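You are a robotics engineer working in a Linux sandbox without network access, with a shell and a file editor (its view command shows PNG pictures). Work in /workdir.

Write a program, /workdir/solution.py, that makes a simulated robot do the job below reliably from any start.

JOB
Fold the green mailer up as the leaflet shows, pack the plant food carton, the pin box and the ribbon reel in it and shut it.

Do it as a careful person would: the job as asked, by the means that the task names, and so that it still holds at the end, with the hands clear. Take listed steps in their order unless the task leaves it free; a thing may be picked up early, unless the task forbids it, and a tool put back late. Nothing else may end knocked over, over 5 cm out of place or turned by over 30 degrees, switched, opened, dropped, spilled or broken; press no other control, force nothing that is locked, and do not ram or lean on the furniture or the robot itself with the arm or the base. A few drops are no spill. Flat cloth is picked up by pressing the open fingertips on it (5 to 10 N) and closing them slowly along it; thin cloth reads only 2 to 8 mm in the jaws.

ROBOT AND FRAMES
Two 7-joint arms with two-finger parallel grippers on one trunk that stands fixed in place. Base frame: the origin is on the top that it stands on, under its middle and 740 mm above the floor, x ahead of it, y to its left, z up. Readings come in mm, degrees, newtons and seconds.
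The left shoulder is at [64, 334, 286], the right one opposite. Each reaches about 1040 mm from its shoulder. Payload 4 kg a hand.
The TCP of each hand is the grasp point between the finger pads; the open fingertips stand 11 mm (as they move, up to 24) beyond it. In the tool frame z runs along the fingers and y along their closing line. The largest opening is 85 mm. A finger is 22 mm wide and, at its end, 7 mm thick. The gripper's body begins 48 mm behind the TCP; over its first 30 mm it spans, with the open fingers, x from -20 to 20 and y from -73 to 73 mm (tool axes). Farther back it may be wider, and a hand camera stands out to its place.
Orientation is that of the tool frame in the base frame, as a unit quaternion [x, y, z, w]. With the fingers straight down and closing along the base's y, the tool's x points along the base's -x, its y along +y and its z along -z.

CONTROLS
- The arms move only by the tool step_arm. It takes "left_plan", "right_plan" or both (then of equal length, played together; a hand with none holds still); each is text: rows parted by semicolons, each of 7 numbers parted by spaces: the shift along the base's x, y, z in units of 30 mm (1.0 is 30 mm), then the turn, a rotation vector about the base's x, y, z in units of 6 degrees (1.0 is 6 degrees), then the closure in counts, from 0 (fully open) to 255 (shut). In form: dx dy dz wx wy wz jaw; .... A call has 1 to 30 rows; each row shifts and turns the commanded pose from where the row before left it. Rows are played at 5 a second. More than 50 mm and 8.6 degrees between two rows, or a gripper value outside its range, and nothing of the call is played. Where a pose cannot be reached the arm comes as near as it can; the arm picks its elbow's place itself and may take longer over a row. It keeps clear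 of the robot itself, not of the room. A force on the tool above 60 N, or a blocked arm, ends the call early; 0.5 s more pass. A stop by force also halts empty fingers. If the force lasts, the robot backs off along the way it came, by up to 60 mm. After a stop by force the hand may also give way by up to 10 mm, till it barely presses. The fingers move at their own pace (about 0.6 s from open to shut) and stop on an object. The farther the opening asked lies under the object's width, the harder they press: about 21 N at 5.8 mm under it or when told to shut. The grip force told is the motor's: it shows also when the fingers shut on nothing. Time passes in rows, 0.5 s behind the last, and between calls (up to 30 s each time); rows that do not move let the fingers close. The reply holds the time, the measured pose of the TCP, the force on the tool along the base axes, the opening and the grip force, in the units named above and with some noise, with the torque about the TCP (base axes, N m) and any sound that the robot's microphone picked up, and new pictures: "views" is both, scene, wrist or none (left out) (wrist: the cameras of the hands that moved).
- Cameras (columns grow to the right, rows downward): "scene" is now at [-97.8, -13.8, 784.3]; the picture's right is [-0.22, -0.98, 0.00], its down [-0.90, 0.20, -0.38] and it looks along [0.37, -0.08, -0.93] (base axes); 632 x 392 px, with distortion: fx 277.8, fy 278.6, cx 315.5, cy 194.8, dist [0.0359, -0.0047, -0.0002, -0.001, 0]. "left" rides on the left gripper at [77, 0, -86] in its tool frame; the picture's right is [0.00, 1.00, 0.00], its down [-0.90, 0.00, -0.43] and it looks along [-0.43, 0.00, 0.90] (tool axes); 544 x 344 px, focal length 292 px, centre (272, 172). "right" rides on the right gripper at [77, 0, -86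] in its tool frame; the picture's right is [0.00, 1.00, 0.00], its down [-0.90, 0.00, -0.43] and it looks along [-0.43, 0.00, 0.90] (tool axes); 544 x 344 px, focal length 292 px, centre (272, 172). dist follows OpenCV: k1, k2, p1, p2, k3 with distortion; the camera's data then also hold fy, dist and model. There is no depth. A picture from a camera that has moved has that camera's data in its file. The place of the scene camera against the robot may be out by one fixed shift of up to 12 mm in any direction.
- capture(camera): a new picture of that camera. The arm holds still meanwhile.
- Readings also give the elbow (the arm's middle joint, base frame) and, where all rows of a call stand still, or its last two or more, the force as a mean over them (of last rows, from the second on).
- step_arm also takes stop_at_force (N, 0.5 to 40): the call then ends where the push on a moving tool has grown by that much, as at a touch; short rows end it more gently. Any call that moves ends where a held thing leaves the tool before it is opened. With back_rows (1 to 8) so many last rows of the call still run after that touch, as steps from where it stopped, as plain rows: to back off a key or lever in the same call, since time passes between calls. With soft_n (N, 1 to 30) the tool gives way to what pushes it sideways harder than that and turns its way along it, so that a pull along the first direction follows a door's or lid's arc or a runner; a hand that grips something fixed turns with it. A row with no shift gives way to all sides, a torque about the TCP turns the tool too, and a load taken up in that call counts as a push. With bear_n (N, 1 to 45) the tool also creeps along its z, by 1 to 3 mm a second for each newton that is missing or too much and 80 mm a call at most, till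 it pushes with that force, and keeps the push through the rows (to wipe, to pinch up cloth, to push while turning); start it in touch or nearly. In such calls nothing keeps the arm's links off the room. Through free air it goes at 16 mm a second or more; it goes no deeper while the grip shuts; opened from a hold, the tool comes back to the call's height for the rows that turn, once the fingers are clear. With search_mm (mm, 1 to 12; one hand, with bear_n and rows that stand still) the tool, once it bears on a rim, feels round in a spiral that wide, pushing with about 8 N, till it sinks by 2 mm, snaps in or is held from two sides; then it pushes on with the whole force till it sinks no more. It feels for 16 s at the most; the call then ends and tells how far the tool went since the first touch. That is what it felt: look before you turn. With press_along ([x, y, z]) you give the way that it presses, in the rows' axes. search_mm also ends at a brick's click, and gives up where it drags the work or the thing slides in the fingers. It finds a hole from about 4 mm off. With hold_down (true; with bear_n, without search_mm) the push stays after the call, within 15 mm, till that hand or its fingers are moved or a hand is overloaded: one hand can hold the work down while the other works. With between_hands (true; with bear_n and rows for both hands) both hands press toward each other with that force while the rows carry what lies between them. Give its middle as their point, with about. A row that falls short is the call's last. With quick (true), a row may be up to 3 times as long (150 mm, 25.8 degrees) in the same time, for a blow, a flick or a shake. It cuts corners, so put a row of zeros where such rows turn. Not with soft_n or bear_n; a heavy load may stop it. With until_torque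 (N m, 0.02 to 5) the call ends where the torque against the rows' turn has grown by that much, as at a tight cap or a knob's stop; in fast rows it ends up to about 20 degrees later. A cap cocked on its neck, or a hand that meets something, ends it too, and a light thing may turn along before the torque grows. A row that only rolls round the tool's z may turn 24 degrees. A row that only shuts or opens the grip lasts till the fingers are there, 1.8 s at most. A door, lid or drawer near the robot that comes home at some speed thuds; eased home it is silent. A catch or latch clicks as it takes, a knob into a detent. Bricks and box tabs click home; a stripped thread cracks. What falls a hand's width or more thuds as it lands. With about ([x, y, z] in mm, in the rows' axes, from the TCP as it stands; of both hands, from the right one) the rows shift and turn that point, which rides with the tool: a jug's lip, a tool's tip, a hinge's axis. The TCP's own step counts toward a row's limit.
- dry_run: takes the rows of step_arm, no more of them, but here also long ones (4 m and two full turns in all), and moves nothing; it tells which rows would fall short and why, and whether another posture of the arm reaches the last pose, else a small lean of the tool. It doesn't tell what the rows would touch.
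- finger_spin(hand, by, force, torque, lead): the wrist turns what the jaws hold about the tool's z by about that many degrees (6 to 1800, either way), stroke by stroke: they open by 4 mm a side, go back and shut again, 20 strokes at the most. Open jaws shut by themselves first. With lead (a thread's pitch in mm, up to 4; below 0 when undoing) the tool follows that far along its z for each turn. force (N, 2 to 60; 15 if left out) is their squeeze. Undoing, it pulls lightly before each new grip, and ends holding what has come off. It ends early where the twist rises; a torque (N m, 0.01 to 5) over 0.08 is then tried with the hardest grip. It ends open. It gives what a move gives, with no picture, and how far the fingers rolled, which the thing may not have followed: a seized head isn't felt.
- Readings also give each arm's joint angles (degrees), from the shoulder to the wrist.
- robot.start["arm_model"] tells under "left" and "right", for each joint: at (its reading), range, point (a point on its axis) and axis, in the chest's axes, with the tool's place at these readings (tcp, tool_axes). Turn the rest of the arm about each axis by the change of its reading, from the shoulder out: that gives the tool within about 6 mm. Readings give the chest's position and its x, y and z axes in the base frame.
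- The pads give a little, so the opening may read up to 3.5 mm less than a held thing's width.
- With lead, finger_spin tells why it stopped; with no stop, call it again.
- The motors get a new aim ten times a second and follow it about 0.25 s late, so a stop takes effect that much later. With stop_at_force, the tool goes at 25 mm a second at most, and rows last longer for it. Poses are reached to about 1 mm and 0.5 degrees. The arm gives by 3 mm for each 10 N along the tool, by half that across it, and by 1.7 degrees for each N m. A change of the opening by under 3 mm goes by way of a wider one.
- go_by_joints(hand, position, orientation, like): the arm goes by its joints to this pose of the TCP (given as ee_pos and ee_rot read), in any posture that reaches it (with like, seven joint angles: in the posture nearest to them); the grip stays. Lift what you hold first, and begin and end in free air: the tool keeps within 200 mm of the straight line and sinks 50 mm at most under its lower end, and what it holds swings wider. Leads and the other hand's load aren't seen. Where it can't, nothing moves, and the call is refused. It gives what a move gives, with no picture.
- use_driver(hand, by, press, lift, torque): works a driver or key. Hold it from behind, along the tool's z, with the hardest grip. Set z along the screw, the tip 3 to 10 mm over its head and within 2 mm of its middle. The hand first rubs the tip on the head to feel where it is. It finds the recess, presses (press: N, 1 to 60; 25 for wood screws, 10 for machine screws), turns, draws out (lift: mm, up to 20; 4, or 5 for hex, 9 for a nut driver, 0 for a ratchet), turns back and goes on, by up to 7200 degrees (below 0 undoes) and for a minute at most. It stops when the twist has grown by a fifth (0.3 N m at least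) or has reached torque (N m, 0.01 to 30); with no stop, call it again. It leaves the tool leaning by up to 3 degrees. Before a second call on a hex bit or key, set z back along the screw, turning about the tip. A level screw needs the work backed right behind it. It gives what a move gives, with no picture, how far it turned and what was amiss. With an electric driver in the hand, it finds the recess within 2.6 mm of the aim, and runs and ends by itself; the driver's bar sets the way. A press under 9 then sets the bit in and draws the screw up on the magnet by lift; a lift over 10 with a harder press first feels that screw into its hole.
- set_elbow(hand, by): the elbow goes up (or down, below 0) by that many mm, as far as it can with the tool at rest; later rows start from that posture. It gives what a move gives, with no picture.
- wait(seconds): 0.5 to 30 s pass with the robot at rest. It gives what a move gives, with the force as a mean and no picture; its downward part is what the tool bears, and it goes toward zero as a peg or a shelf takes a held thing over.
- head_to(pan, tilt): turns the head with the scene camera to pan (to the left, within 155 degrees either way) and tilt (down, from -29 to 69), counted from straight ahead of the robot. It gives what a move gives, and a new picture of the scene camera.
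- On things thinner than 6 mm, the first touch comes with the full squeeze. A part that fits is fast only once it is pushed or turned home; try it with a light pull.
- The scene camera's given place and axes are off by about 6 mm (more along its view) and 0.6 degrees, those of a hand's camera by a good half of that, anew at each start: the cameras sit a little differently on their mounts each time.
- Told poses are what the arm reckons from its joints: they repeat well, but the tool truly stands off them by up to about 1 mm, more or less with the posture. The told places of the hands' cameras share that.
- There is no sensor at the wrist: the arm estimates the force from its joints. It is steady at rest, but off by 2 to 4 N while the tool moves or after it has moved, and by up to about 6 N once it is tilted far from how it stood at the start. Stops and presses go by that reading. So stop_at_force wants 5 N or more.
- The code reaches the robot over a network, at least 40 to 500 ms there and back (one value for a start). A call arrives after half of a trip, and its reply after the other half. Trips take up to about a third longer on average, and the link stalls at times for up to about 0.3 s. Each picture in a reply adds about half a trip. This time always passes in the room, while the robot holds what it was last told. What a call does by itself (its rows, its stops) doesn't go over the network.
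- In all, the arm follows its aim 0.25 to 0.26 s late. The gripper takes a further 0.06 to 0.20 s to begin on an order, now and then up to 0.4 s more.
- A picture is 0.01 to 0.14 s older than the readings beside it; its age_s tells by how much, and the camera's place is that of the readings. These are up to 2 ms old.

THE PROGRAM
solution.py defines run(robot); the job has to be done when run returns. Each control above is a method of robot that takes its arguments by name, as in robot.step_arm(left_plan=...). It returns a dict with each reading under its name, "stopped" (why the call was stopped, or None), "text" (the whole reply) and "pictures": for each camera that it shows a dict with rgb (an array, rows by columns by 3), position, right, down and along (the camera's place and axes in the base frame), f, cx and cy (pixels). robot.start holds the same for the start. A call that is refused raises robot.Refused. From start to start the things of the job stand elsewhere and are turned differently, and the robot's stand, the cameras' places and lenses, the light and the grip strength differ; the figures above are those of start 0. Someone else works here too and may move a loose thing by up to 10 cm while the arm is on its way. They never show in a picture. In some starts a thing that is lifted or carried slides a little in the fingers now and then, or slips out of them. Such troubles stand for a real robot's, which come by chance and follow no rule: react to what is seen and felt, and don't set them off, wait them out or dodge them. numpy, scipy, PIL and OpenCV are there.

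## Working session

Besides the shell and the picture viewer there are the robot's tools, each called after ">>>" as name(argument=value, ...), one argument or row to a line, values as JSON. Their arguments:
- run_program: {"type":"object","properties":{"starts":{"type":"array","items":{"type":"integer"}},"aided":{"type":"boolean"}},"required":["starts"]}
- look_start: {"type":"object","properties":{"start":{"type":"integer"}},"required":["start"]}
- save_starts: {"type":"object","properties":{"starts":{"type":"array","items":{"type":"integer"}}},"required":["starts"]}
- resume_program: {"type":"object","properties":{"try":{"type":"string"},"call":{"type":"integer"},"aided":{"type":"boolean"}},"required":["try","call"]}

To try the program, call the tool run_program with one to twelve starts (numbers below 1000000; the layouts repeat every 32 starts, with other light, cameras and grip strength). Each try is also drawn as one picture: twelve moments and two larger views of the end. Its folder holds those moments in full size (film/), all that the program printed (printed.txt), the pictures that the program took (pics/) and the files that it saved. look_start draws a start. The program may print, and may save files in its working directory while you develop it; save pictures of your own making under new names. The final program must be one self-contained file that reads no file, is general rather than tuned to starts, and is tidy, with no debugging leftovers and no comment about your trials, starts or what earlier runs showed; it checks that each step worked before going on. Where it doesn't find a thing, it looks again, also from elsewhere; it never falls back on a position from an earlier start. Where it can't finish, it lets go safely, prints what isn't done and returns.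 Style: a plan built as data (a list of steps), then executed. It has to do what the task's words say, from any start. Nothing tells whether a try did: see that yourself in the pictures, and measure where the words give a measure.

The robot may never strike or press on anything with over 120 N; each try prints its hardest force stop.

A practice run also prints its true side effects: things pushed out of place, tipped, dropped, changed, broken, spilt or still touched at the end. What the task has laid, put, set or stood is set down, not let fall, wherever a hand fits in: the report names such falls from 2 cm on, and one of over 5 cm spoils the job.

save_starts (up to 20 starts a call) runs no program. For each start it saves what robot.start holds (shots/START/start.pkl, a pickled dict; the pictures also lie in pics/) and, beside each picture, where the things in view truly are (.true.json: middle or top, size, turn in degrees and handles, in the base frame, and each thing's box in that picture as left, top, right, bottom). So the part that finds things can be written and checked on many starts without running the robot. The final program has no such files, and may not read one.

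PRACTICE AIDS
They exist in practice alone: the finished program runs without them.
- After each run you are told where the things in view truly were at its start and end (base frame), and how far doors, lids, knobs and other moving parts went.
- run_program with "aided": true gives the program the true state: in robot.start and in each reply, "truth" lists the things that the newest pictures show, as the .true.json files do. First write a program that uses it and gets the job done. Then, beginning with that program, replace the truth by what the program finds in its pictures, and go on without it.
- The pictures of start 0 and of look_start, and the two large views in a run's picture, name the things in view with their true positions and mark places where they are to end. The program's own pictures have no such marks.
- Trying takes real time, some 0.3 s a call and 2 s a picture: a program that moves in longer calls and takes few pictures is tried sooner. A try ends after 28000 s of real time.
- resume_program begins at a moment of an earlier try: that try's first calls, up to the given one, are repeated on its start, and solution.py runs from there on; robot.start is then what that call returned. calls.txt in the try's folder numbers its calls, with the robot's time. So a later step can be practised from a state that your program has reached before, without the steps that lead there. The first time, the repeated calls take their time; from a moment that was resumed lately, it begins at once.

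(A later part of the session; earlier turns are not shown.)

```bash
cd /workdir && cat my/src/e_moves.py my/src/f_room.py
```

```text
# ---------------------------------------------------------------- hand movements
# Each function gives waypoints in the mailer's frame, or a list of strokes made of such
# waypoints, for the hand of side s. Card springs back, so flaps are bent well past square.

Flap = namedtuple("Flap", "hinge out length axes")


def extent(axes, direction, width=0):
    """How far the fingers' ends stand out from their middle in a direction."""
    return 11 * abs(axes[:, 0] @ direction) + (6 + width / 2) * abs(axes[:, 1] @ direction)


def off_contact(axes, normal):
    """From where shut fingers touch a face with this normal to the middle of their ends."""
    return axes[:, :2] @ (vec(11, 6) * np.tanh(8 * normal @ axes[:, :2]))


def watching(s, roll=0):
    return Way(vec(135 * s, -45, 215), leaning(6, 0, roll * s - 90), 85)


def holding_down(x, y, lean, width):
    axes = leaning(lean)
    down = Way(vec(x, y, 3 + extent(axes, UP)), axes, width)
    return [down.shifted(z=107), down.shifted(z=12), down.shifted(z=-8, rows=4)]


def feeling_edge(flap):
    return [at_edge(flap, flap.length + 8, 100), at_edge(flap, flap.length + 8, 12),
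            at_edge(flap, flap.length + 6, -2, 3), at_edge(flap, flap.length - 4, -2, 4)]


def lifting_edge(flap, radius, top):
    """Push on the flap's edge and take it up by friction."""
    return [at_edge(flap, radius * cosd(a), (radius + 2) * sind(a) - 2)
            for a in (0, 3, 7, 12, *np.linspace(18, top, 7))]


def at_edge(flap, distance, height, rows=1):
    tip = flap.hinge + flap.out * (distance + extent(flap.axes, flap.out)) + UP * (height + extent(flap.axes, UP))
    return Way(tip, flap.axes, 0, rows)


def behind_flap(flap, angle, radius, rows=1):
    normal = flap.out * sind(angle) - UP * cosd(angle)
    tip = (flap.hinge + 1.5 * (UP + normal) + radius * (flap.out * cosd(angle) + UP * sind(angle))
           + off_contact(flap.axes, normal if angle > 90 else flap.out))
    tip[2] = max(tip[2], extent(flap.axes, UP) + 4)
    return Way(tip, flap.axes, 0, rows)


def bending_over(lifted, flap, angle, seconds):
    """Go round behind a lifted flap, push it over to the angle, hold it there and let it come back."""
    length, radius = flap.length, flap.length - 13
    there = [behind_flap(lifted, 65, length + 8), behind_flap(lifted, 45, length + 14),
             behind_flap(flap, 45, length + 14), behind_flap(flap, 9, length + 10), behind_flap(flap, 12, length - 6)]
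    there += [behind_flap(flap, a, radius + np.interp(a, [20, 70, 100], [3, -6, 0])) for a in np.linspace(22, angle, 12)]
    back = [behind_flap(flap, a, radius) for a in np.linspace(angle, 0.6 * angle - 8, 5)[1:]]
    return [there, [behind_flap(flap, angle, radius, 5 * seconds)],
            back + [behind_flap(flap, 0.6 * angle - 12, length + 25)]]


def front_wall_flap(s, x=22, lean=0):
    return Flap(vec(x * s, -56.5, 0), vec(0, -1, 0), 69, leaning(lean, lean * s))


def inner_wall_flap(s):
    return Flap(vec(169.2 * s, 0, 0), vec(s, 0, 0), 66, leaning(22))


def back_ear_flap(s, y=79, outward=0):
    return Flap(vec(90 * s, y, 0), vec(s, 0, 0), 50.5, leaning(30, outward * s))


def sweeping_front_ear(s, angle=158):
    axes = leaning(10)

    def at(a, rows=1):
        normal = vec(s * sind(a), -cosd(a), 0)
        hinge = vec(90 * s, np.interp(a, [40, 90, 150], [-57, -62, -70]), np.interp(a, [15, 45], [22, 35]))
        tip = hinge + np.interp(a, [0, 60, 120], [41, 44, 38]) * vec(s * cosd(a), sind(a), 0)
        return Way(tip + 1.5 * normal + off_contact(axes, normal) * vec(1, 1, 0), axes, 0, rows)

    before = Way(vec(131 * s, -122, 22), axes)
    return [[before.shifted(z=80), before] + [at(a) for a in np.linspace(-10, 45, 6)],
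            [at(a) for a in np.linspace(55, angle, 10)] + [at(angle, 18)],
            [at(a) for a in np.linspace(angle, 80, 5)[1:]] + [at(80).shifted(z=75)]]


def righting_front_wall(s, further=0.0):
    def at(y, z, rows=1):
        return Way(vec(75 * s, y, z), leaning(10), 0, rows)

    return [[at(-122, 100), at(-122, 44), at(-76, 46), at(-67 + further, 46, 3)], [at(-85, 50), at(-90, 100)]]


def taking_back_ear(s):
    pinch = Way(vec(91 * s, 92, 26), leaning(25))
    return [pinch.shifted(z=70, width=40), pinch.but(width=40), pinch.but(rows=4), pinch.but(rows=2)]


def raising_back_wall(s, start=0.0, angle=84.5):
    """The wall is pushed up by the rear edge of its folded ear."""
    def at(a, push, rows=1):
        axes = leaning(np.interp(a, [0, 60], [3, 18]))
        along, above = 65 - push, np.interp(a, [30, 80], [17, 25])
        contact = vec(90.5 * s, 56.5 + along * cosd(a) - above * sind(a), 1.5 + along * sind(a) + above * cosd(a))
        return Way(contact - 11 * axes[:, 0], axes, 0, rows)

    return [[at(start, -10).shifted(z=75), at(start, -10), at(start, 4, 3)],
            [at(a, 6) for a in np.linspace(start + 5, angle, 18)]]


def leaving_floor(s):
    return [[Way(vec(23 * s, 0, 20), leaning(12), 50), Way(vec(30 * s, 0, 50), leaning(15), 40),
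             Way(vec(50 * s, 0, 90), leaning(15), 30), taking_raised_ear(s)[0]]]


def taking_raised_ear(s):
    pinch = Way(vec(90 * s, 26, 4.5), leaning(17))
    return [pinch.shifted(0, -25, 85, width=30), pinch.shifted(z=5, width=30),
            pinch.shifted(z=4, width=10, rows=2), pinch.but(width=10, rows=2), pinch.but(rows=3)]


def astride_side(s, x, z, outward=0.0, width=0.0, lean=28.0, rows=1):
    """The inner finger's end is at (x, z); the outer finger is outside the side wall."""
    inner = vec(s * x, 8, z + 11 * sind(lean))
    return Way(inner + vec(s * cosd(outward), 0, -sind(outward)) * width / 2, leaning(lean, s * outward), width, rows)


def raising_side(s):
    """Get under the inner wall and stand the outer wall up by it."""
    def under(wall, flap, width):
        crease = vec(93.2, 1.5) + 76 * vec(cosd(wall), sind(wall))
        along = vec(cosd(wall + flap), sind(wall + flap))
        x, z = crease + (48 * along if wall + flap > 65 else 66 * along - 18 * vec(cosd(65), sind(65)))
        return astride_side(s, x + 8, z - 6, 25, width, np.interp(wall, [30, 90], [18, 28]))

    stages = ((0, 25, 0), (0, 33, 0), (0, 42, 0), (0, 50, 5), (5, 55, 15), (12, 60, 25), (20, 60, 35),
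              (30, 60, 45), (42, 60, 58), (54, 60, 58), (66, 60, 62), (78, 60, 70), (88, 65, 76))
    return [[astride_side(s, 246, z, 25, 0, 18) for z in (100, 9)] + [under(*stage) for stage in stages],
            [astride_side(s, x, z, 25, width) for x, z, width in ((42, 80, 74), (41, 78, 60), (42, 76, 58))]]


def raising_sprung_side(s):
    """Stand up a side wall that has been folded and has sprung half open."""
    return [[astride_side(s, x, z, 25, 58) for x, z in ((125, 120), (113, 97), (95, 85), (73, 78), (42, 76))]]


def rolling_side_in(s):
    """Roll the inner wall over the ears and down, till its tabs are over their slots."""
    def rolled(angle, radius):
        outward = np.interp(angle, [190, 225, 250], [25, 8, 0])
        x = 86.2 + radius * cosd(angle) + 1.5 * sind(angle)
        z = 71 + radius * sind(angle) - 1.5 * cosd(angle) - 5 * abs(sind(angle))
        return astride_side(s, x, z, outward, (96.5 - x) / cosd(outward))

    return [[rolled(angle, 48) for angle in (183, 192, 205)],
            [rolled(angle, 50) for angle in (218, 230, 242, 252, 259, 265, 268)],
            [astride_side(s, 85.7, 20, 0, 8, rows=rows) for rows in (1, 3)]]


def pushing_side_home(s, pinch):
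    """The palm pushes the tabs into their slots; the jaws keep the opening that they have."""
    def astride(*stations):
        return [astride_side(s, 90.2 - width / 2, z, 0, width, rows=rows) for z, width, rows in stations]

    return [astride((10, pinch, 2), (-8, pinch, 7), (-8, pinch, 4)),
            astride((6, pinch, 2), (8, 30, 3), (40, 30, 1)) + [astride_side(s, 75, 95, 0, 30).shifted(y=-30)]]


def seating_side(s, height=68):
    top = Way(vec(87.5 * s, -25, height), leaning(25))
    return [[top.shifted(z=35), top.shifted(z=16), top.but(rows=6)], [top.shifted(z=35)]]


def taking_side_wall(s, y):
    pinch = Way(vec(89.7 * s, y, 45), leaning(25))
    return [pinch.shifted(0, -20, 55, width=30), pinch.but(width=30), pinch.but(rows=4), pinch.shifted(z=-4, rows=2)]


def leaning_on_side_wall(s):
    """One finger of the open hand rests on the wall; the rest of the hand is clear of the lid."""
    rest = Way(vec(91 * s, 0, 66) + 40 * vec(s * cosd(28), 0, -sind(28)), leaning(10, 28 * s), 80)
    return [rest.shifted(z=44), rest.shifted(z=14), rest.but(rows=4)]


def sweeping_wing(s, lid_y=69.0, lift=True):
    """lid_y is where the lid stands at the height of the wing's tip."""
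    def at(a, radius, rows=1):
        tip = vec(s * (82 + radius * cosd(a) + np.interp(a, [110, 150], [7, 0])),
                  lid_y - radius * sind(a) + np.interp(a, [40, 118, 175], [7, -8.5, -1]), 122)
        return Way(tip, leaning(35), 0, rows)

    if lift:
        start = [[at(0, 80), at(0, 63), at(0, 54, 3)], [at(a, 54) for a in (5, 10, 16, 23, 30, 40, 50, 60)]]
    else:
        start = [[at(0, 80), at(0, 46), at(30, 46), at(55, 48)]]
    return start + [[at(70, 50), at(85, 46)] + [at(a, 44) for a in (100, 115, 130, 145)],
                    [at(160, 44), at(175, 44), at(175, 44, 15)],
                    [at(a, 44) for a in (150, 125, 100, 80)] + [at(60, 80)]]


def across(s, lean):
    """Axes of a hand whose jaws close along the mailer's Y."""
    return leaning(lean, 0, 90 + 90 * s)


def bending_tuck(s, hinge_y=63.7, lid=-7.0):
    """Pinch the upright tuck flap and bend it forward; lid is the lid's forward lean."""
    def at(lean, fold, width=0, height=37, rows=1):
        tip = (vec(25 * s, hinge_y, 70) + 109.6 * vec(0, -sind(lean), cosd(lean))
               + height * vec(0, -sind(lean + fold), cosd(lean + fold)))
        return Way(tip, across(s, lean + fold), width, rows)

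    return [[at(lid, -lid, 60, 90), at(lid, -lid, 60), at(lid, -lid, rows=4)],
            [at(*angles) for angles in np.linspace((lid, -lid), (-25, 82), 8)] + [at(-25, 82, rows=8)],
            [at(-15, 62), at(-5, 42), at(-5, 42, 30, rows=3), at(-5, 42, 30, 90)]]


def on_lid(s, y, z, lean, width, rows=1):
    """The front finger's end is at (y, z)."""
    return Way(vec(10 * s, y, z) + width / 2 * vec(0, cosd(lean), sind(lean)), across(s, lean), width, rows)


def shutting_lid(s):
    """The rear finger pushes the lid down while the front one steers the tuck behind the front wall."""
    strokes = (((30, 265, 10, 0), (100, 250, 10, 0), (100, 172, 10, 0)),
               ((70, 174, 8, 0), (35, 168, 4, 20)),
               ((5, 155, 0, 45), (-20, 140, 0, 55), (-45, 138, 0, 55), (-66, 136, 0, 55)),
               ((-63, 126, 6, 56), (-57, 116, 12, 56), (-51, 107, 18, 54), (-44, 99, 23, 52)),
               ((-46, 90, 27, 52), (-48, 80, 31, 52)),
               ((-49, 78, 20, 52), (-50, 77, 10, 52), (-50, 76, 0, 52)),
               ((-50, 71, 0, 52, 3),),
               ((-50, 100, 0, 52),))
    return [[on_lid(s, *station) for station in stroke] for stroke in strokes]


def pressing_lid(s):
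    return [[on_lid(s, -40, z, 0, 0, rows) for z, rows in ((100, 3), (80, 1), (70.5, 3), (70.5, 12))],
            [on_lid(s, -40, 130, 0, 0)]]


def opened(way, width):
    """The same place of the hand with the jaws this far open."""
    return way.backed(finger_overhang(way.width) - finger_overhang(width), width=width, squeeze=False)


def gripping(good, lean):
    """The hold on a good, in a frame under its middle that has X toward the hand's camera."""
    return Way(UP * (3.5 + 11 * abs(sind(lean))), turn([0, lean, 0]) @ hanging(0), good.width, 1, True)


def reaching_for(grip):
    open_hand = grip.but(width=min(grip.width + 28, 85), squeeze=False)
    return [open_hand.backed(distance) for distance in (110, 65, 24, 0)]


def lowering_in(good, lean, camera_bearing, height):
    grip = gripping(good, lean).at(vec(0, 1, camera_bearing))
    return [grip.shifted(y=-26, z=105), grip.shifted(y=-3, z=80), grip.shifted(z=height + 14), grip.shifted(z=height - 1)]


def standing_aside(s):
    """Places (base frame) at which a hand is out of the way and sees its side of the bench."""
    return [Way(vec(x, y * s, 370), turn([0, 18, 0]) @ hanging(0), 85) for x, y in ((410, 450), (350, 330), (290, 240))]


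def joined(*stroke_lists):
    return [way for strokes in stroke_lists for stroke in strokes for way in stroke]


# ---------------------------------------------------------------- the bench, and ways about it

CELL = 10
GROUND = np.moveaxis(np.mgrid[-500:1200:CELL, -1000:1000:CELL, 0:1][..., 0], 0, -1).astype(float)


def on_plan(plan, points):
    """What a plan of the ground says at these points."""
    cells = np.rint((points[..., :2] - GROUND[0, 0, :2]) / CELL)
    return plan[tuple(np.moveaxis(np.clip(cells, 0, np.array(plan.shape) - 1).astype(int), -1, 0))]


def distance_plan(mask):
    """How far each cell lies from a region (below 0: within it)."""
    if not mask.any():
        return np.full(mask.shape, 1e3)
    outside, inside = ndimage.distance_transform_edt(~mask), ndimage.distance_transform_edt(mask)
    return CELL * np.where(mask, 0.5 - inside, outside - 0.5)


def convex(mask):
    outline = cv2.convexHull(cv2.findNonZero(np.uint8(mask)))
    return cv2.fillConvexPoly(np.zeros(mask.shape, np.uint8), outline, 1) > 0


class Room:
    """The bench top, the things on it that are not part of the job, and the frame behind them."""

    def __init__(self, views, blank_place):
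        labels = np.array([np.where(view.hidden(GROUND, 20, PEDESTALS), UNKNOWN, view.label_at(GROUND))
                           for view in views])
        bare = ndimage.binary_opening((labels == TABLE).any(axis=0), iterations=2)
        pieces = ndimage.label(bare)[0]
        if not bare[norm(GROUND) < 700].any():
            raise Trouble("the bench is not in view")
        top = convex(np.isin(pieces, pieces[bare & (norm(GROUND) < 700)]))
        near = norm(GROUND[..., :2] - blank_place[:2]) < 330
        bare[near] |= BLANK.margin(to_local(blank_place, GROUND[near])) > -12
        other = (labels == CLUTTER).any(axis=0) & top & ~bare
        pieces, count = ndimage.label(ndimage.binary_dilation(other, iterations=12, mask=top & ~bare))
        height = np.zeros(top.shape)
        for piece in (other & (pieces == n + 1) for n in range(count)):
            if piece.sum() > 40 and distance_plan(convex(piece)).min() < -20:
                height = np.maximum(height, self.heights(convex(piece) & ~bare, views[0].eye))
        self.within, self.clear = -distance_plan(top), distance_plan(height > 0)
        self.points = np.vstack([GROUND[height > z] + UP * z for z in range(0, 280, 14)])
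        self.back = self.back_edge(top, height > 0)

    @staticmethod
    def heights(piece, eye):
        """A large thing is taken to rise like a leaning board from its near edge."""
        if piece.sum() < 400:
            return 100.0 * piece
        toward = unit((eye - GROUND) * vec(1, 1, 0))
        depth = CELL * sum(on_plan(piece, GROUND + toward * step) for step in range(0, 200, CELL))
        return np.minimum(10 + 1.35 * depth, 270) * piece

    @staticmethod
    def back_edge(top, taken):
        """The outward normal and the offset of the long edge at which the other things stand."""
        corners = cv2.boxPoints(cv2.minAreaRect(np.float32(GROUND[top][:, :2])))
        normal = unit(vec(*min(corners[1] - corners[0], corners[2] - corners[1], key=norm), 0))
        if not taken.any():
            return normal, np.inf
        normal *= np.sign(normal @ (GROUND[taken].mean(axis=0) - GROUND[top].mean(axis=0)))
        return normal, (GROUND[top] @ normal).max()


class Space:
    """What one arm has to keep clear of: the room, some more points, and the other arm's balls."""

    def __init__(self, room, side, things=(), other_arm=None):
        self.room, self.side, self.other_arm = room, side, other_arm
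        self.tree = cKDTree(np.vstack([room.points, *things]))

    def cost(self, ways):
        """For each waypoint: nought if the arm can be there, else by how much it cannot."""
        arm = Arm(self.side, ways)
        balls = arm.balls()
        centres, radii = balls[..., :3], balls[..., 3]
        normal, offset = self.room.back
        free = np.minimum(self.tree.query(centres, distance_upper_bound=70)[0], offset - 10 - centres @ normal)
        free = (free - radii).min(axis=1)
        cost = arm.strain() + shortfall(free, 8) + 5 * shortfall(free, -4)
        return cost if self.other_arm is None else cost + shortfall(gap(balls, self.other_arm), 15)

    def posture(self, way):
        """Joint angles for a waypoint: the elbow up, or turned a little away from a frame that is near."""
        arm, shoulder = Arm(self.side, [way]), SHOULDER[self.side]
        normal, offset = self.room.back
        if offset - arm.elbow[0] @ normal < 260:
            away = 12 * np.sign(np.cross(normal, arm.wrist[0] - shoulder)[2])
            arm = Arm(self.side, [way], shoulder + about_z(away) @ (arm.elbow[0] - shoulder))
        return arm.joints()[0]

    def flight(self, start, goal, roll=0.0):
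        """The cost and the waypoints of the clearest of some arcs round the shoulder from one
        waypoint to another; roll is about how far the wrist is wound up at the start."""
        first, last = to_polar(self.side, start), to_polar(self.side, goal)
        first[5] = roll + wrap(first[5] - roll)
        part = np.linspace(0, 1, 3 + int(max(norm(goal.tip - start.tip) / 45, abs(last[5] - first[5]) / 16)))
        paths = []
        for lift, pull in itertools.product((-1000, 0, 60, 130, 220), (0, -70, 70)):
            polar = first + part[:, None] * (last - first)
            polar[:, 1] += pull * np.sin(np.pi * part)
            polar[:, 2] = np.maximum(polar[:, 2], max(first[2], last[2]) + lift)
            rising, sinking = (np.linspace(a, b, int(abs(b[2] - a[2]) / 45 + 0.99) + 1)[1:]
                               for a, b in ((first, polar[0]), (polar[-1], last)))
            polar = np.vstack([rising, polar[1:], sinking])
            widths = np.linspace(start.width, goal.width, len(polar))
            paths.append([from_polar(self.side, row, goal.but(width=width)) for row, width in zip(polar, widths)])
        return min(((self.cost(path).sum(), path) for path in paths), key=lambda option: option[0] + len(option[1]))


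def best_place(room, nominal, card, work):
    """The place near a nominal one that has room for these points of the card and for
    work = {side: waypoints}, with the bench under every fingertip that goes down to it."""
    spaces = {side: Space(room, side) for side in work}
    low = np.array([way.tip for ways in work.values() for way in ways if way.tip[2] < 6] + [np.zeros(3)])

    def cost(place):
        points = to_base(place, card)
        raised = np.c_[points, np.where(points[:, 2] > 15, 0, -1e3)]
        return (sum(spaces[side].cost([way.at(place) for way in ways[::3]]).max() for side, ways in work.items())
                + shortfall(on_plan(room.clear, points), 10).max() + 3 * shortfall(gap(raised, TRUNK), 12)
                + 2 * shortfall(on_plan(room.within, to_base(place, low)), 5).max()
                + 0.1 * norm((place - nominal) * vec(1, 1, 3)))

    steps = [vec(*step) * vec(1, 1, 0.4) for step in itertools.product((0, -1, 1), repeat=3)]
    best = nominal
    for size in (32, 32, 16, 16, 8, 8, 4):
        best = min((best + size * step for step in steps), key=cost)
    return best


class Route:
    """The best ways to slide the flat blank to a goal, from everywhere on a grid."""

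    MIDDLE = vec(0, 52, 0)
    OUTLINE = BLANK.edge_point[BLANK.edge_is_cut][::3]
    STEP = vec(20, 20, 15)

    def __init__(self, room, goal):
        self.room = room
        grid = np.moveaxis(np.mgrid[-9:20, -32:33, 0:24], 0, -1)
        self.nodes = self.centred(goal) + grid.reshape(-1, 3) * self.STEP
        index = np.arange(len(self.nodes)).reshape(grid.shape[:3])
        toll = np.concatenate([self.toll(nodes) for nodes in np.array_split(self.nodes, 20)])
        tails = np.concatenate([np.roll(index, step, (0, 1, 2)).ravel()
                                for step in list(itertools.product((-1, 0, 1), repeat=3))[:13]])
        heads = np.tile(index.ravel(), 13)
        weights = self.length(self.nodes[heads] - self.nodes[tails]) * (2 + toll[heads] + toll[tails])
        self.onward = dijkstra(sparse.csr_matrix((weights, (heads, tails))), False, index[9, 32, 0], True)[1]

    @classmethod
    def centred(cls, place, sign=1):
        """The place of the blank's middle; with sign -1, the other way round."""
        return vec(*to_base(place, sign * cls.MIDDLE)[:2], place[2])

    @staticmethod
    def length(change):
        return np.hypot(norm(change[..., :2]), 3.5 * wrap(change[..., 2]))

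    def toll(self, nodes):
        turned = (self.OUTLINE - self.MIDDLE) @ turn(nodes[:, 2:] * UP).transpose(0, 2, 1)
        return (0.3 * shortfall(on_plan(self.room.clear, nodes[:, None] + turned), 25).max(axis=1)
                + 0.05 * shortfall(np.minimum(on_plan(self.room.within, nodes) - 30, nodes[:, 0]), 130))

    def onward_from(self, place):
        """The places of the blank from here to the goal."""
        node, path = self.length(self.nodes - self.centred(place)).argmin(), []
        while node >= 0:
            path.append(self.centred(self.nodes[node], -1))
            node = self.onward[node]
        return path

    def stops(self, place):
        """The places on the way that one straight stroke can reach, the farthest first."""
        here, nodes = self.centred(place), np.array([self.centred(stop) for stop in self.onward_from(place)])
        nodes[:, 2] = here[2] + wrap(nodes[:, 2] - here[2])
        allowed = np.maximum.accumulate(self.toll(np.vstack([here, nodes])))[1:] + 2
        return [self.centred(node, -1) for n, node in enumerate(nodes) if n == min(1, len(nodes) - 1) or (
            n > 1 and self.length(node - here) < 185 and self.toll(np.linspace(here, node, 6)).max() < allowed[n])][::-1]


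def drag_stroke(spaces, place, goal):
    """Paths for two fingertips that drag the blank to a goal, and what is amiss with them.
    The tips slip on the card, so they have to shift and turn farther than it does."""
    axes = turn([0, 25, 0]) @ hanging(0)
    spots = BLANK.face_point[BLANK.margin(BLANK.face_point) > 18]
    pairs = np.random.default_rng(0).choice(spots, (6000, 2))
    pairs = pairs[(abs(norm(pairs[:, 0] - pairs[:, 1]) - 215) < 60)
                  & (to_base(goal, pairs[:, 0] - pairs[:, 1])[:, 1] > goal[1])]
    start, end = to_base(place, pairs), to_base(goal, pairs)
    middle = start.mean(axis=1, keepdims=True)
    parts = np.linspace(0, 1, 5)
    tips = np.array([middle + part / 0.8 * (end.mean(axis=1, keepdims=True) - middle)
                     + (start - middle) @ about_z(part / 0.55 * (goal[2] - place[2])).T for part in parts])
    tips[..., 2] = 3 + extent(axes, UP)
    amiss = sum(shortfall(BLANK.margin(to_local(place + part * (goal - place), at.reshape(-1, 3))), 20)
                for part, at in zip(parts, tips)).reshape(-1, 2).sum(axis=1)
    amiss += shortfall(on_plan(spaces[1].room.within, tips), 15).max(axis=(0, 2))
    amiss += 0.2 * shortfall(tips[:, :, 0, 1] - tips[:, :, 1, 1], 110).max(axis=0)
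    for n, side in enumerate(HAND):
        cells, cell = np.unique(np.rint(tips[:, :, n].reshape(-1, 3) / CELL), axis=0, return_inverse=True)
        amiss += spaces[side].cost([Way(tip, axes) for tip in cells * CELL])[cell].reshape(5, -1).max(axis=0)
    effort = 0.02 * norm(tips[-1] - tips[0]).max(axis=1) + 0.01 * norm(pairs.mean(axis=1) - Route.MIDDLE)
    options = []
    for pair in np.argsort(amiss + effort)[:150]:
        paths = {side: [Way(tip, axes) for tip in tips[:, pair, n]] for n, side in enumerate(HAND)}
        crowding = shortfall(gap(*(Arm(side, paths[side]).balls() for side in HAND)), 12).max()
        options.append((amiss[pair] + crowding + effort[pair], amiss[pair] + crowding, paths))
    return min(options, key=lambda option: option[0])[1:]
```

```bash
cd /workdir && sed -n 1,380p my/src/g_job.py
```

```text
# ---------------------------------------------------------------- holds and work places

Hold = namedtuple("Hold", "ways force least_grip")

HOLDS = {(name, s): hold for s in HAND for name, hold in {
    "floor corner": Hold(holding_down(66 * s, 32, 3, 60), 36, 0),
    "floor": Hold(holding_down(23 * s, 0, 12, 50), 36, 0),
    "back ear": Hold(taking_back_ear(s), 0, 1),
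    "raised ear": Hold(taking_raised_ear(s), 30, 1),
    "wall": Hold(taking_side_wall(s, -5), 0, 5),
    "wall's end": Hold(taking_side_wall(s, -25), 0, 5),
    "wall's top": Hold(leaning_on_side_wall(s), 22, 0)}.items()}

SIDE_WALL = {s: [part(s, name) for name in ("outer wall", "wall top", "inner wall")] for s in HAND}
SIDE_SHAPES = [(0, 0, 10), (0, 0, 30), (25, 0, 40), (50, 0, 40), (50, 42, 41), (52, 40, 65), (90, 88, 92)]
LOCKED_SIDE = {"front ear": 90, "back ear": 90, "outer wall": 89.7, "wall top": 83, "inner wall": 96}
EARS_IN = {"front wall": 86, **{name: 90 for name in PANELS if "ear" in name}}
ONE_SIDE_IN = {**EARS_IN, "back wall": 84, **dict.fromkeys(SIDE_WALL[1], 90)}
OPEN_BOX = {**ONE_SIDE_IN, **dict.fromkeys(SIDE_WALL[-1], 90)}


def creasing(s):
    wall, ear, front = inner_wall_flap(s), back_ear_flap(s), front_wall_flap(s)
    strokes = [feeling_edge(wall), feeling_edge(ear), HOLDS["floor corner", s].ways]
    if s < 0:
        strokes += [feeling_edge(front), *bending_over(front, front_wall_flap(s, 72, 15), 153, 1)]
    return joined(strokes, sweeping_front_ear(s), bending_over(ear, back_ear_flap(s, 68, 8), 162, 1))


# A work place: where it is best, the shapes that the mailer takes there, and what the hands
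# do there. The lid can only rise in the gap between the mast and an arm's pedestal.
Station = namedtuple("Station", "nominal shapes work")

STATIONS = {
    "middle": Station(vec(210, 0, 90), [{}], {s: creasing(s) for s in HAND}),
    "gap": Station(vec(308, -139, 90), [{**EARS_IN, "back wall": angle} for angle in (0, 8, 25, 45)],
                   {1: joined(raising_back_wall(1), raising_side(1), rolling_side_in(1)),
                    -1: HOLDS["floor", -1].ways + HOLDS["raised ear", -1].ways}),
    "packing": Station(vec(240, 32, 90), [ONE_SIDE_IN],
                       {1: joined(sweeping_wing(1), bending_tuck(1), shutting_lid(1)),
                        -1: joined(raising_side(-1), rolling_side_in(-1), sweeping_wing(-1))})}

LEANS = (0, 10, -12, 20, -25, 30, 38)
Grasp = namedtuple("Grasp", "cost side lean bearing put")


# ---------------------------------------------------------------- basic skills

class Worker:
    """Knows where things are, and can look, travel, hold, pick and put."""

    def __init__(self, robot):
        self.rig = Rig(robot)
        self.mounts = {camera: np.zeros(6) for camera in ("scene", *HAND.values())}
        self.room = None
        self.mailer = Mailer()
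        self.lying = {}     # good: its place on the bench
        self.holds = {}     # side: the name of its hold and the mailer's place as it took it
        self.loads = {}     # side: waypoints that put the good in that hand back
        self.refused = []   # (good, side, lean) of the grasps that the arm could not make

    # ---- looking

    def as_views(self, pictures):
        arms = np.vstack([self.rig.body(side) for side in HAND])
        return [View(camera, pictures[camera], mount, arms) for camera, mount in self.mounts.items() if camera in pictures]

    def views(self, *cameras):
        return self.as_views({camera: self.rig.call("capture", camera=camera)["pictures"][camera]
                              for camera in cameras or self.mounts})

    def outlooks(self):
        """Views of the whole bench, from one place of the head and the hands after another."""
        for n, pan in enumerate((0, 35, -35)):
            self.go_aside(*HAND, skip=n)
            scene = self.as_views(self.rig.call("head_to", pan=pan, tilt=69)["pictures"])
            if pan:
                self.rig.call("head_to", pan=0, tilt=69)
            yield scene + self.views(*HAND.values())

    def locate_mailer(self, views):
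        """Fit the mailer to the views; if it is not where it was, search for it round about."""
        here, elsewhere = deepcopy(self.mailer), deepcopy(self.mailer)
        fits = [(fit_mailer(here, views), here)]
        if fits[0][0] < 0.72:
            place, elsewhere.place = elsewhere.place, np.zeros(3)
            yaws = place[2] + np.arange(-40, 41, 4)
            elsewhere.place = search_colour(views, GREEN, elsewhere.surface(), place, 150, yaws)
            fits.append((fit_mailer(elsewhere, views, (22, 14, 10, 7, 5, 4, 3, 3)), elsewhere))
        share, best = max(fits, key=lambda fit: fit[0])
        if share < 0.5:
            raise Trouble("the mailer does not look as it should")
        self.mailer = best

    def look(self, creases=(), options=()):
        """Look at the mailer from close by; the named creases may stand at any of the optional angles."""
        self.travel({side: watching(side).at(self.mailer.place) for side in HAND if side not in self.holds})
        views = self.views()
        if creases:
            choose_angles(self.mailer, views, creases, options)
        self.locate_mailer(views)
        return views

    def measure(self, crease, least=-16):
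        self.look([crease], range(least, 125, 7))
        return self.mailer[crease]

    def find(self, goods):
        """Find where these goods lie on the bench."""
        missing = list(goods)
        for views in self.outlooks():
            places = {good: find_good(good, views, vec(200, 0), 800) for good in missing}
            self.lying.update({good: place for good, place in places.items() if place is not None})
            missing = [good for good in missing if places[good] is None]
            if not missing:
                return
        raise Trouble(f"the {missing[0].name} is nowhere to be seen")

    # ---- moving

    def space(self, side, box=None, but=None, other_arm=None):
        things = [to_base(place, good.top()) for good, place in self.lying.items() if good != but]
        card = (box or self.mailer).surface()
        return Space(self.room, side, things + [card[card[:, 2] > 8]], other_arm)

    def travel(self, goals, pace=1.4):
        """Take the hands through free air to goals = {side: waypoint}: together if there is room
        for that, else in turn, if need be with one of them standing aside first."""
        goals = {side: goal for side, goal in goals.items() if goal.distance(self.rig.aim[side]) > 6}
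        orders = list(itertools.permutations(goals.items()))
        if len(goals) == 2:
            paths = {side: self.space(side).flight(self.rig.aim[side], goal, self.rig.roll(side))[1]
                     for side, goal in goals.items()}
            if not self.rig.crowding(paths, pace):
                return self.fly(paths, pace)
            orders += [((second[0], self.aside(second[0])), first, second) for first, second in orders]
        for path in min(map(self.flights, orders), key=lambda plan: plan[0])[1]:
            self.fly(path, pace)

    def fly(self, paths, pace):
        self.rig.move(paths, pace)
        for side in paths:
            self.rig.trim(side)
            self.rig.take_posture(side, Space(self.room, side).posture(self.rig.aim[side]))

    def flights(self, legs):
        """The cost and the paths of some legs = (side, goal) that are flown one after the other."""
        at = {side: (self.rig.aim[side], self.rig.roll(side), self.rig.body(side)) for side in HAND}
        total, paths = 0.0, []
        for side, goal in legs:
            cost, path = self.space(side, other_arm=at[-side][2]).flight(at[side][0], goal, at[side][1])
            at[side] = goal, 0.0, Arm(side, [goal]).balls()[0]
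            total += cost + len(path)
            paths.append({side: path})
        return total, paths

    def aside(self, side, skip=0):
        ways = standing_aside(side)[skip:]
        return ways[Space(self.room, side).cost(ways).argmin()]

    def go_aside(self, *sides, skip=0):
        self.travel({side: self.aside(side, skip) for side in sides})

    def arm_aside(self, side):
        return Arm(side, [self.aside(side)]).balls()[0]

    def follow(self, side, strokes):
        for stroke in strokes:
            self.rig.move({side: [way.at(self.mailer.place) for way in stroke]})

    def play(self, side, strokes):
        self.travel({side: strokes[0][0].at(self.mailer.place)})
        self.follow(side, strokes)

    # ---- holding the mailer

    def take_hold(self, name, side):
        hold = HOLDS[name, side]
        above, near, *rest = (way.at(self.mailer.place) for way in hold.ways)
        self.travel({side: above})
        if not self.rig.move({side: [near]}, touch=20):
            raise Trouble(f"the fingers landed on the card above the {name}")
        self.rig.move({side: rest})
        self.holds[side] = name, self.mailer.place
        if self.rig.reading(side, "grip_width") < hold.least_grip:
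            self.let_go(side)
            raise Trouble(f"the fingers missed the {name}")

    def let_go(self, side):
        name, place = self.holds.pop(side)
        self.rig.move({side: [way.but(rows=2).at(place) for way in HOLDS[name, side].ways[-2::-1]]})

    def keep_hold(self, wanted):
        """Hold the mailer as wanted = (name, side) says, or not at all."""
        for side, (name, place) in list(self.holds.items()):
            tip = HOLDS[name, side].ways[-1].tip
            if (name, side) != wanted or norm(to_base(place, tip) - to_base(self.mailer.place, tip)) > 12:
                self.let_go(side)
                self.look()
        if wanted:
            if not self.holds:
                self.take_hold(*wanted)
            if HOLDS[wanted].force:
                self.rig.press(wanted[1], HOLDS[wanted].force)

    # ---- picking and putting

    def best_grasp(self, good, place, put, box=None):
        """The easiest way to take a good; put(side, lean) gives the cost and the waypoints of putting it down."""
        options, spaces = [], {side: self.space(side, box, good, self.arm_aside(-side)) for side in HAND}
        for side, lean in itertools.product(HAND, LEANS):
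            cost, ways = put(side, lean)
            cost += sum(20 / (1 + abs(lean - other) / 8) for *which, other in self.refused if which == [good, side])
            for heading in place[2] + np.arange(0, 360, 30 if good.is_round else 180):
                reach = reaching_for(gripping(good, lean).at(vec(*place[:2], heading)))
                effort = abs(lean) / 50 + norm(reach[-1].tip - SHOULDER[side]) / 500
                options.append(Grasp(cost + spaces[side].cost(reach).max() + effort, side, lean, heading, ways))
        carried = []
        for grasp in sorted(options, key=lambda grasp: grasp.cost)[:5]:
            lifted = gripping(good, grasp.lean).at(vec(*place[:2], grasp.bearing)).shifted(z=25)
            amiss = spaces[grasp.side].flight(lifted, grasp.put[0])[0]
            carried.append(grasp._replace(cost=grasp.cost + amiss / 4))
            if amiss < 2:
                break
        return min(carried, key=lambda grasp: grasp.cost)

    def pick(self, good, choose):
        """Take a good from the bench; choose(good) gives the grasp for where it lies. Gives that grasp."""
        glares = False
        for _ in range(6):
            place, grasp = self.lying[good], choose(good)
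            grip = self.close_in(good, grasp, glares)
            if grip:
                self.close_on(good, grasp.side, grip)
                return grasp
            if good not in self.lying:
                self.find([good])
                glares = not good.has_moved(place, self.lying[good], 9)
        raise Trouble(f"the hand could not get at the {good.name}")

    def close_in(self, good, grasp, glares):
        """Bring the open hand down to a good, looking at it from above and again from close by.
        Gives the grip, or None if the good has gone elsewhere or the arm cannot make this grasp."""
        side, place, hold = grasp.side, self.lying[good], gripping(good, grasp.lean)
        grip = hold.at(vec(*place[:2], grasp.bearing))
        self.go_aside(-side)
        if not self.can_carry(side, grip, grasp.put):
            self.refused.append((good, side, grasp.lean))
            return None
        self.travel({side: reaching_for(grip)[0]})
        if not self.is_still_there(good, side, 20, glares):
            return None
        grip = hold.at(vec(*self.lying[good][:2], grasp.bearing + good.turn_between(place, self.lying[good])))
        above, *lower, _ = reaching_for(grip)
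        self.rig.move({side: lower})
        if not self.is_still_there(good, side, 7, glares):
            self.rig.move({side: [above]})
            return None
        return grip

    def is_still_there(self, good, side, leeway, glares=False):
        """Look at a good with one hand's camera and note where it lies. If it does not show, its place
        is forgotten, unless it glares: then it was seen there from afar though not from close by."""
        place = self.lying[good]
        seen = find_good(good, self.views(HAND[side]), place, 140)
        if seen is None:
            if not glares:
                del self.lying[good]
            return glares
        self.lying[good] = seen
        return not good.has_moved(place, seen, leeway)

    def can_carry(self, side, grip, put):
        """Whether the robot itself finds the whole way to a grip and on to setting down within reach."""
        space, reach = self.space(side, other_arm=self.rig.body(-side)), reaching_for(grip)
        there = space.flight(self.rig.aim[side], reach[0], self.rig.roll(side))[1]
        onward = space.flight(grip.shifted(z=25), put[0])[1]
        return self.rig.can_reach(side, [there, reach, onward, put])

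    def close_on(self, good, side, grip):
        down = reaching_for(grip)[-1]
        if not self.rig.move({side: [down]}, touch=9) and self.rig.aim[side].tip[2] > down.tip[2] + 4:
            raise Trouble(f"a finger landed on the {good.name}")
        around = grip.but(width=good.width + 3, squeeze=False, rows=2)
        self.rig.move({side: [around, grip.but(rows=2), grip.shifted(z=25, rows=2)]})
        self.loads[side] = [grip.shifted(z=z) for z in (60, 25, 12, -1)]
        del self.lying[good]
        self.check_load(good, side)

    def check_load(self, good, side):
        if abs(self.rig.reading(side, "grip_width") - good.width) > 8:
            raise Trouble(f"the {good.name} is not in the fingers")

    def put(self, side, ways):
        """Set the load down along these waypoints, and go back along them."""
        if not self.rig.move({side: ways[2:]}, touch=22) and self.rig.aim[side].tip[2] > ways[-1].tip[2] + 12:
            raise Trouble("something is in the way of setting down")
        self.release(side, ways)

    def release(self, side, ways):
        width = min(float(self.rig.reading(side, "grip_width")) + 8, 85)
        self.rig.aim[side] = opened(self.rig.aim[side], width)
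        del self.loads[side]
        self.rig.move({side: [self.rig.aim[side].but(rows=4)] + [opened(way, width) for way in ways[-2::-1]]}, 0.7)

    def transfer(self, good, choose):
        grasp = self.pick(good, choose)
        self.travel({grasp.side: grasp.put[0]}, 0.9)
        self.rig.move({grasp.side: grasp.put[1:2]}, 0.7)
        self.check_load(good, grasp.side)
        self.put(grasp.side, grasp.put)
        return grasp

    def recover(self):
        """After a mishap: draw back the hands that hold nothing, and put back what is carried."""
        for side in HAND:
            width = float(self.rig.reading(side, "grip_width"))
            if width < 10:
                self.loads.pop(side, None)
            if side not in self.loads and side not in self.holds:
                self.rig.aim[side] = aim = opened(self.rig.aim[side], min(width + 10, 85))
                with suppress(Trouble):
                    self.rig.move({side: [aim.backed(3, rows=3), aim.backed(3 + shortfall(aim.tip[2], 140))]}, 0.5)
        for side in list(self.loads):
            self.put_back(side)

    def put_back(self, side):
        """Set a load down where it came from, or failing that, straight below the hand."""
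        aim, ways = self.rig.aim[side], self.loads[side]
        try:
            self.rig.move({side: [aim.shifted(z=shortfall(aim.tip[2], 110))]}, 0.7)
            self.travel({side: ways[0]}, 0.9)
        except Trouble:
            aim = self.rig.aim[side]
            ways = [aim, aim.shifted(z=-aim.tip[2])]
        self.rig.move({side: ways[1:]}, touch=12)
        self.release(side, ways)


# ---------------------------------------------------------------- the steps

class Job(Worker):
    """Each step does its work, looks at the outcome and gives whether it is good."""

    TRIES = 4

    def __init__(self, robot):
        super().__init__(robot)
        self.stations = {}      # name: place
        self.station = None     # the name of the one at which the mailer should be
        self.route = None
        self.busy = None        # a plan of how far each spot lies from where the work is done
        self.stack = 3.0        # the height of what is packed
        self.attempt = 0

    def accomplish(self, step):
        self.rig.clicks, troubled = 0, False
        for self.attempt in range(self.TRIES):
            try:
                if troubled:
                    self.recover()
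                    if self.station:
                        self.look()
                    troubled = False
                if self.station:
                    self.bring_back()
                self.keep_hold(step.hold)
                if step.action(self, *step.arguments):
                    self.mailer.doubt = np.minimum(self.mailer.doubt, 1.5)
                    return True
            except Trouble as trouble:
                print(f"{step.title}: {trouble}")
                troubled = True
        return False

    def bring_back(self):
        """Return a mailer that has strayed from its work place, if it has something to take it by."""
        mailer = self.mailer
        if Route.length(mailer.place - self.stations[self.station]) < 35:
            return
```

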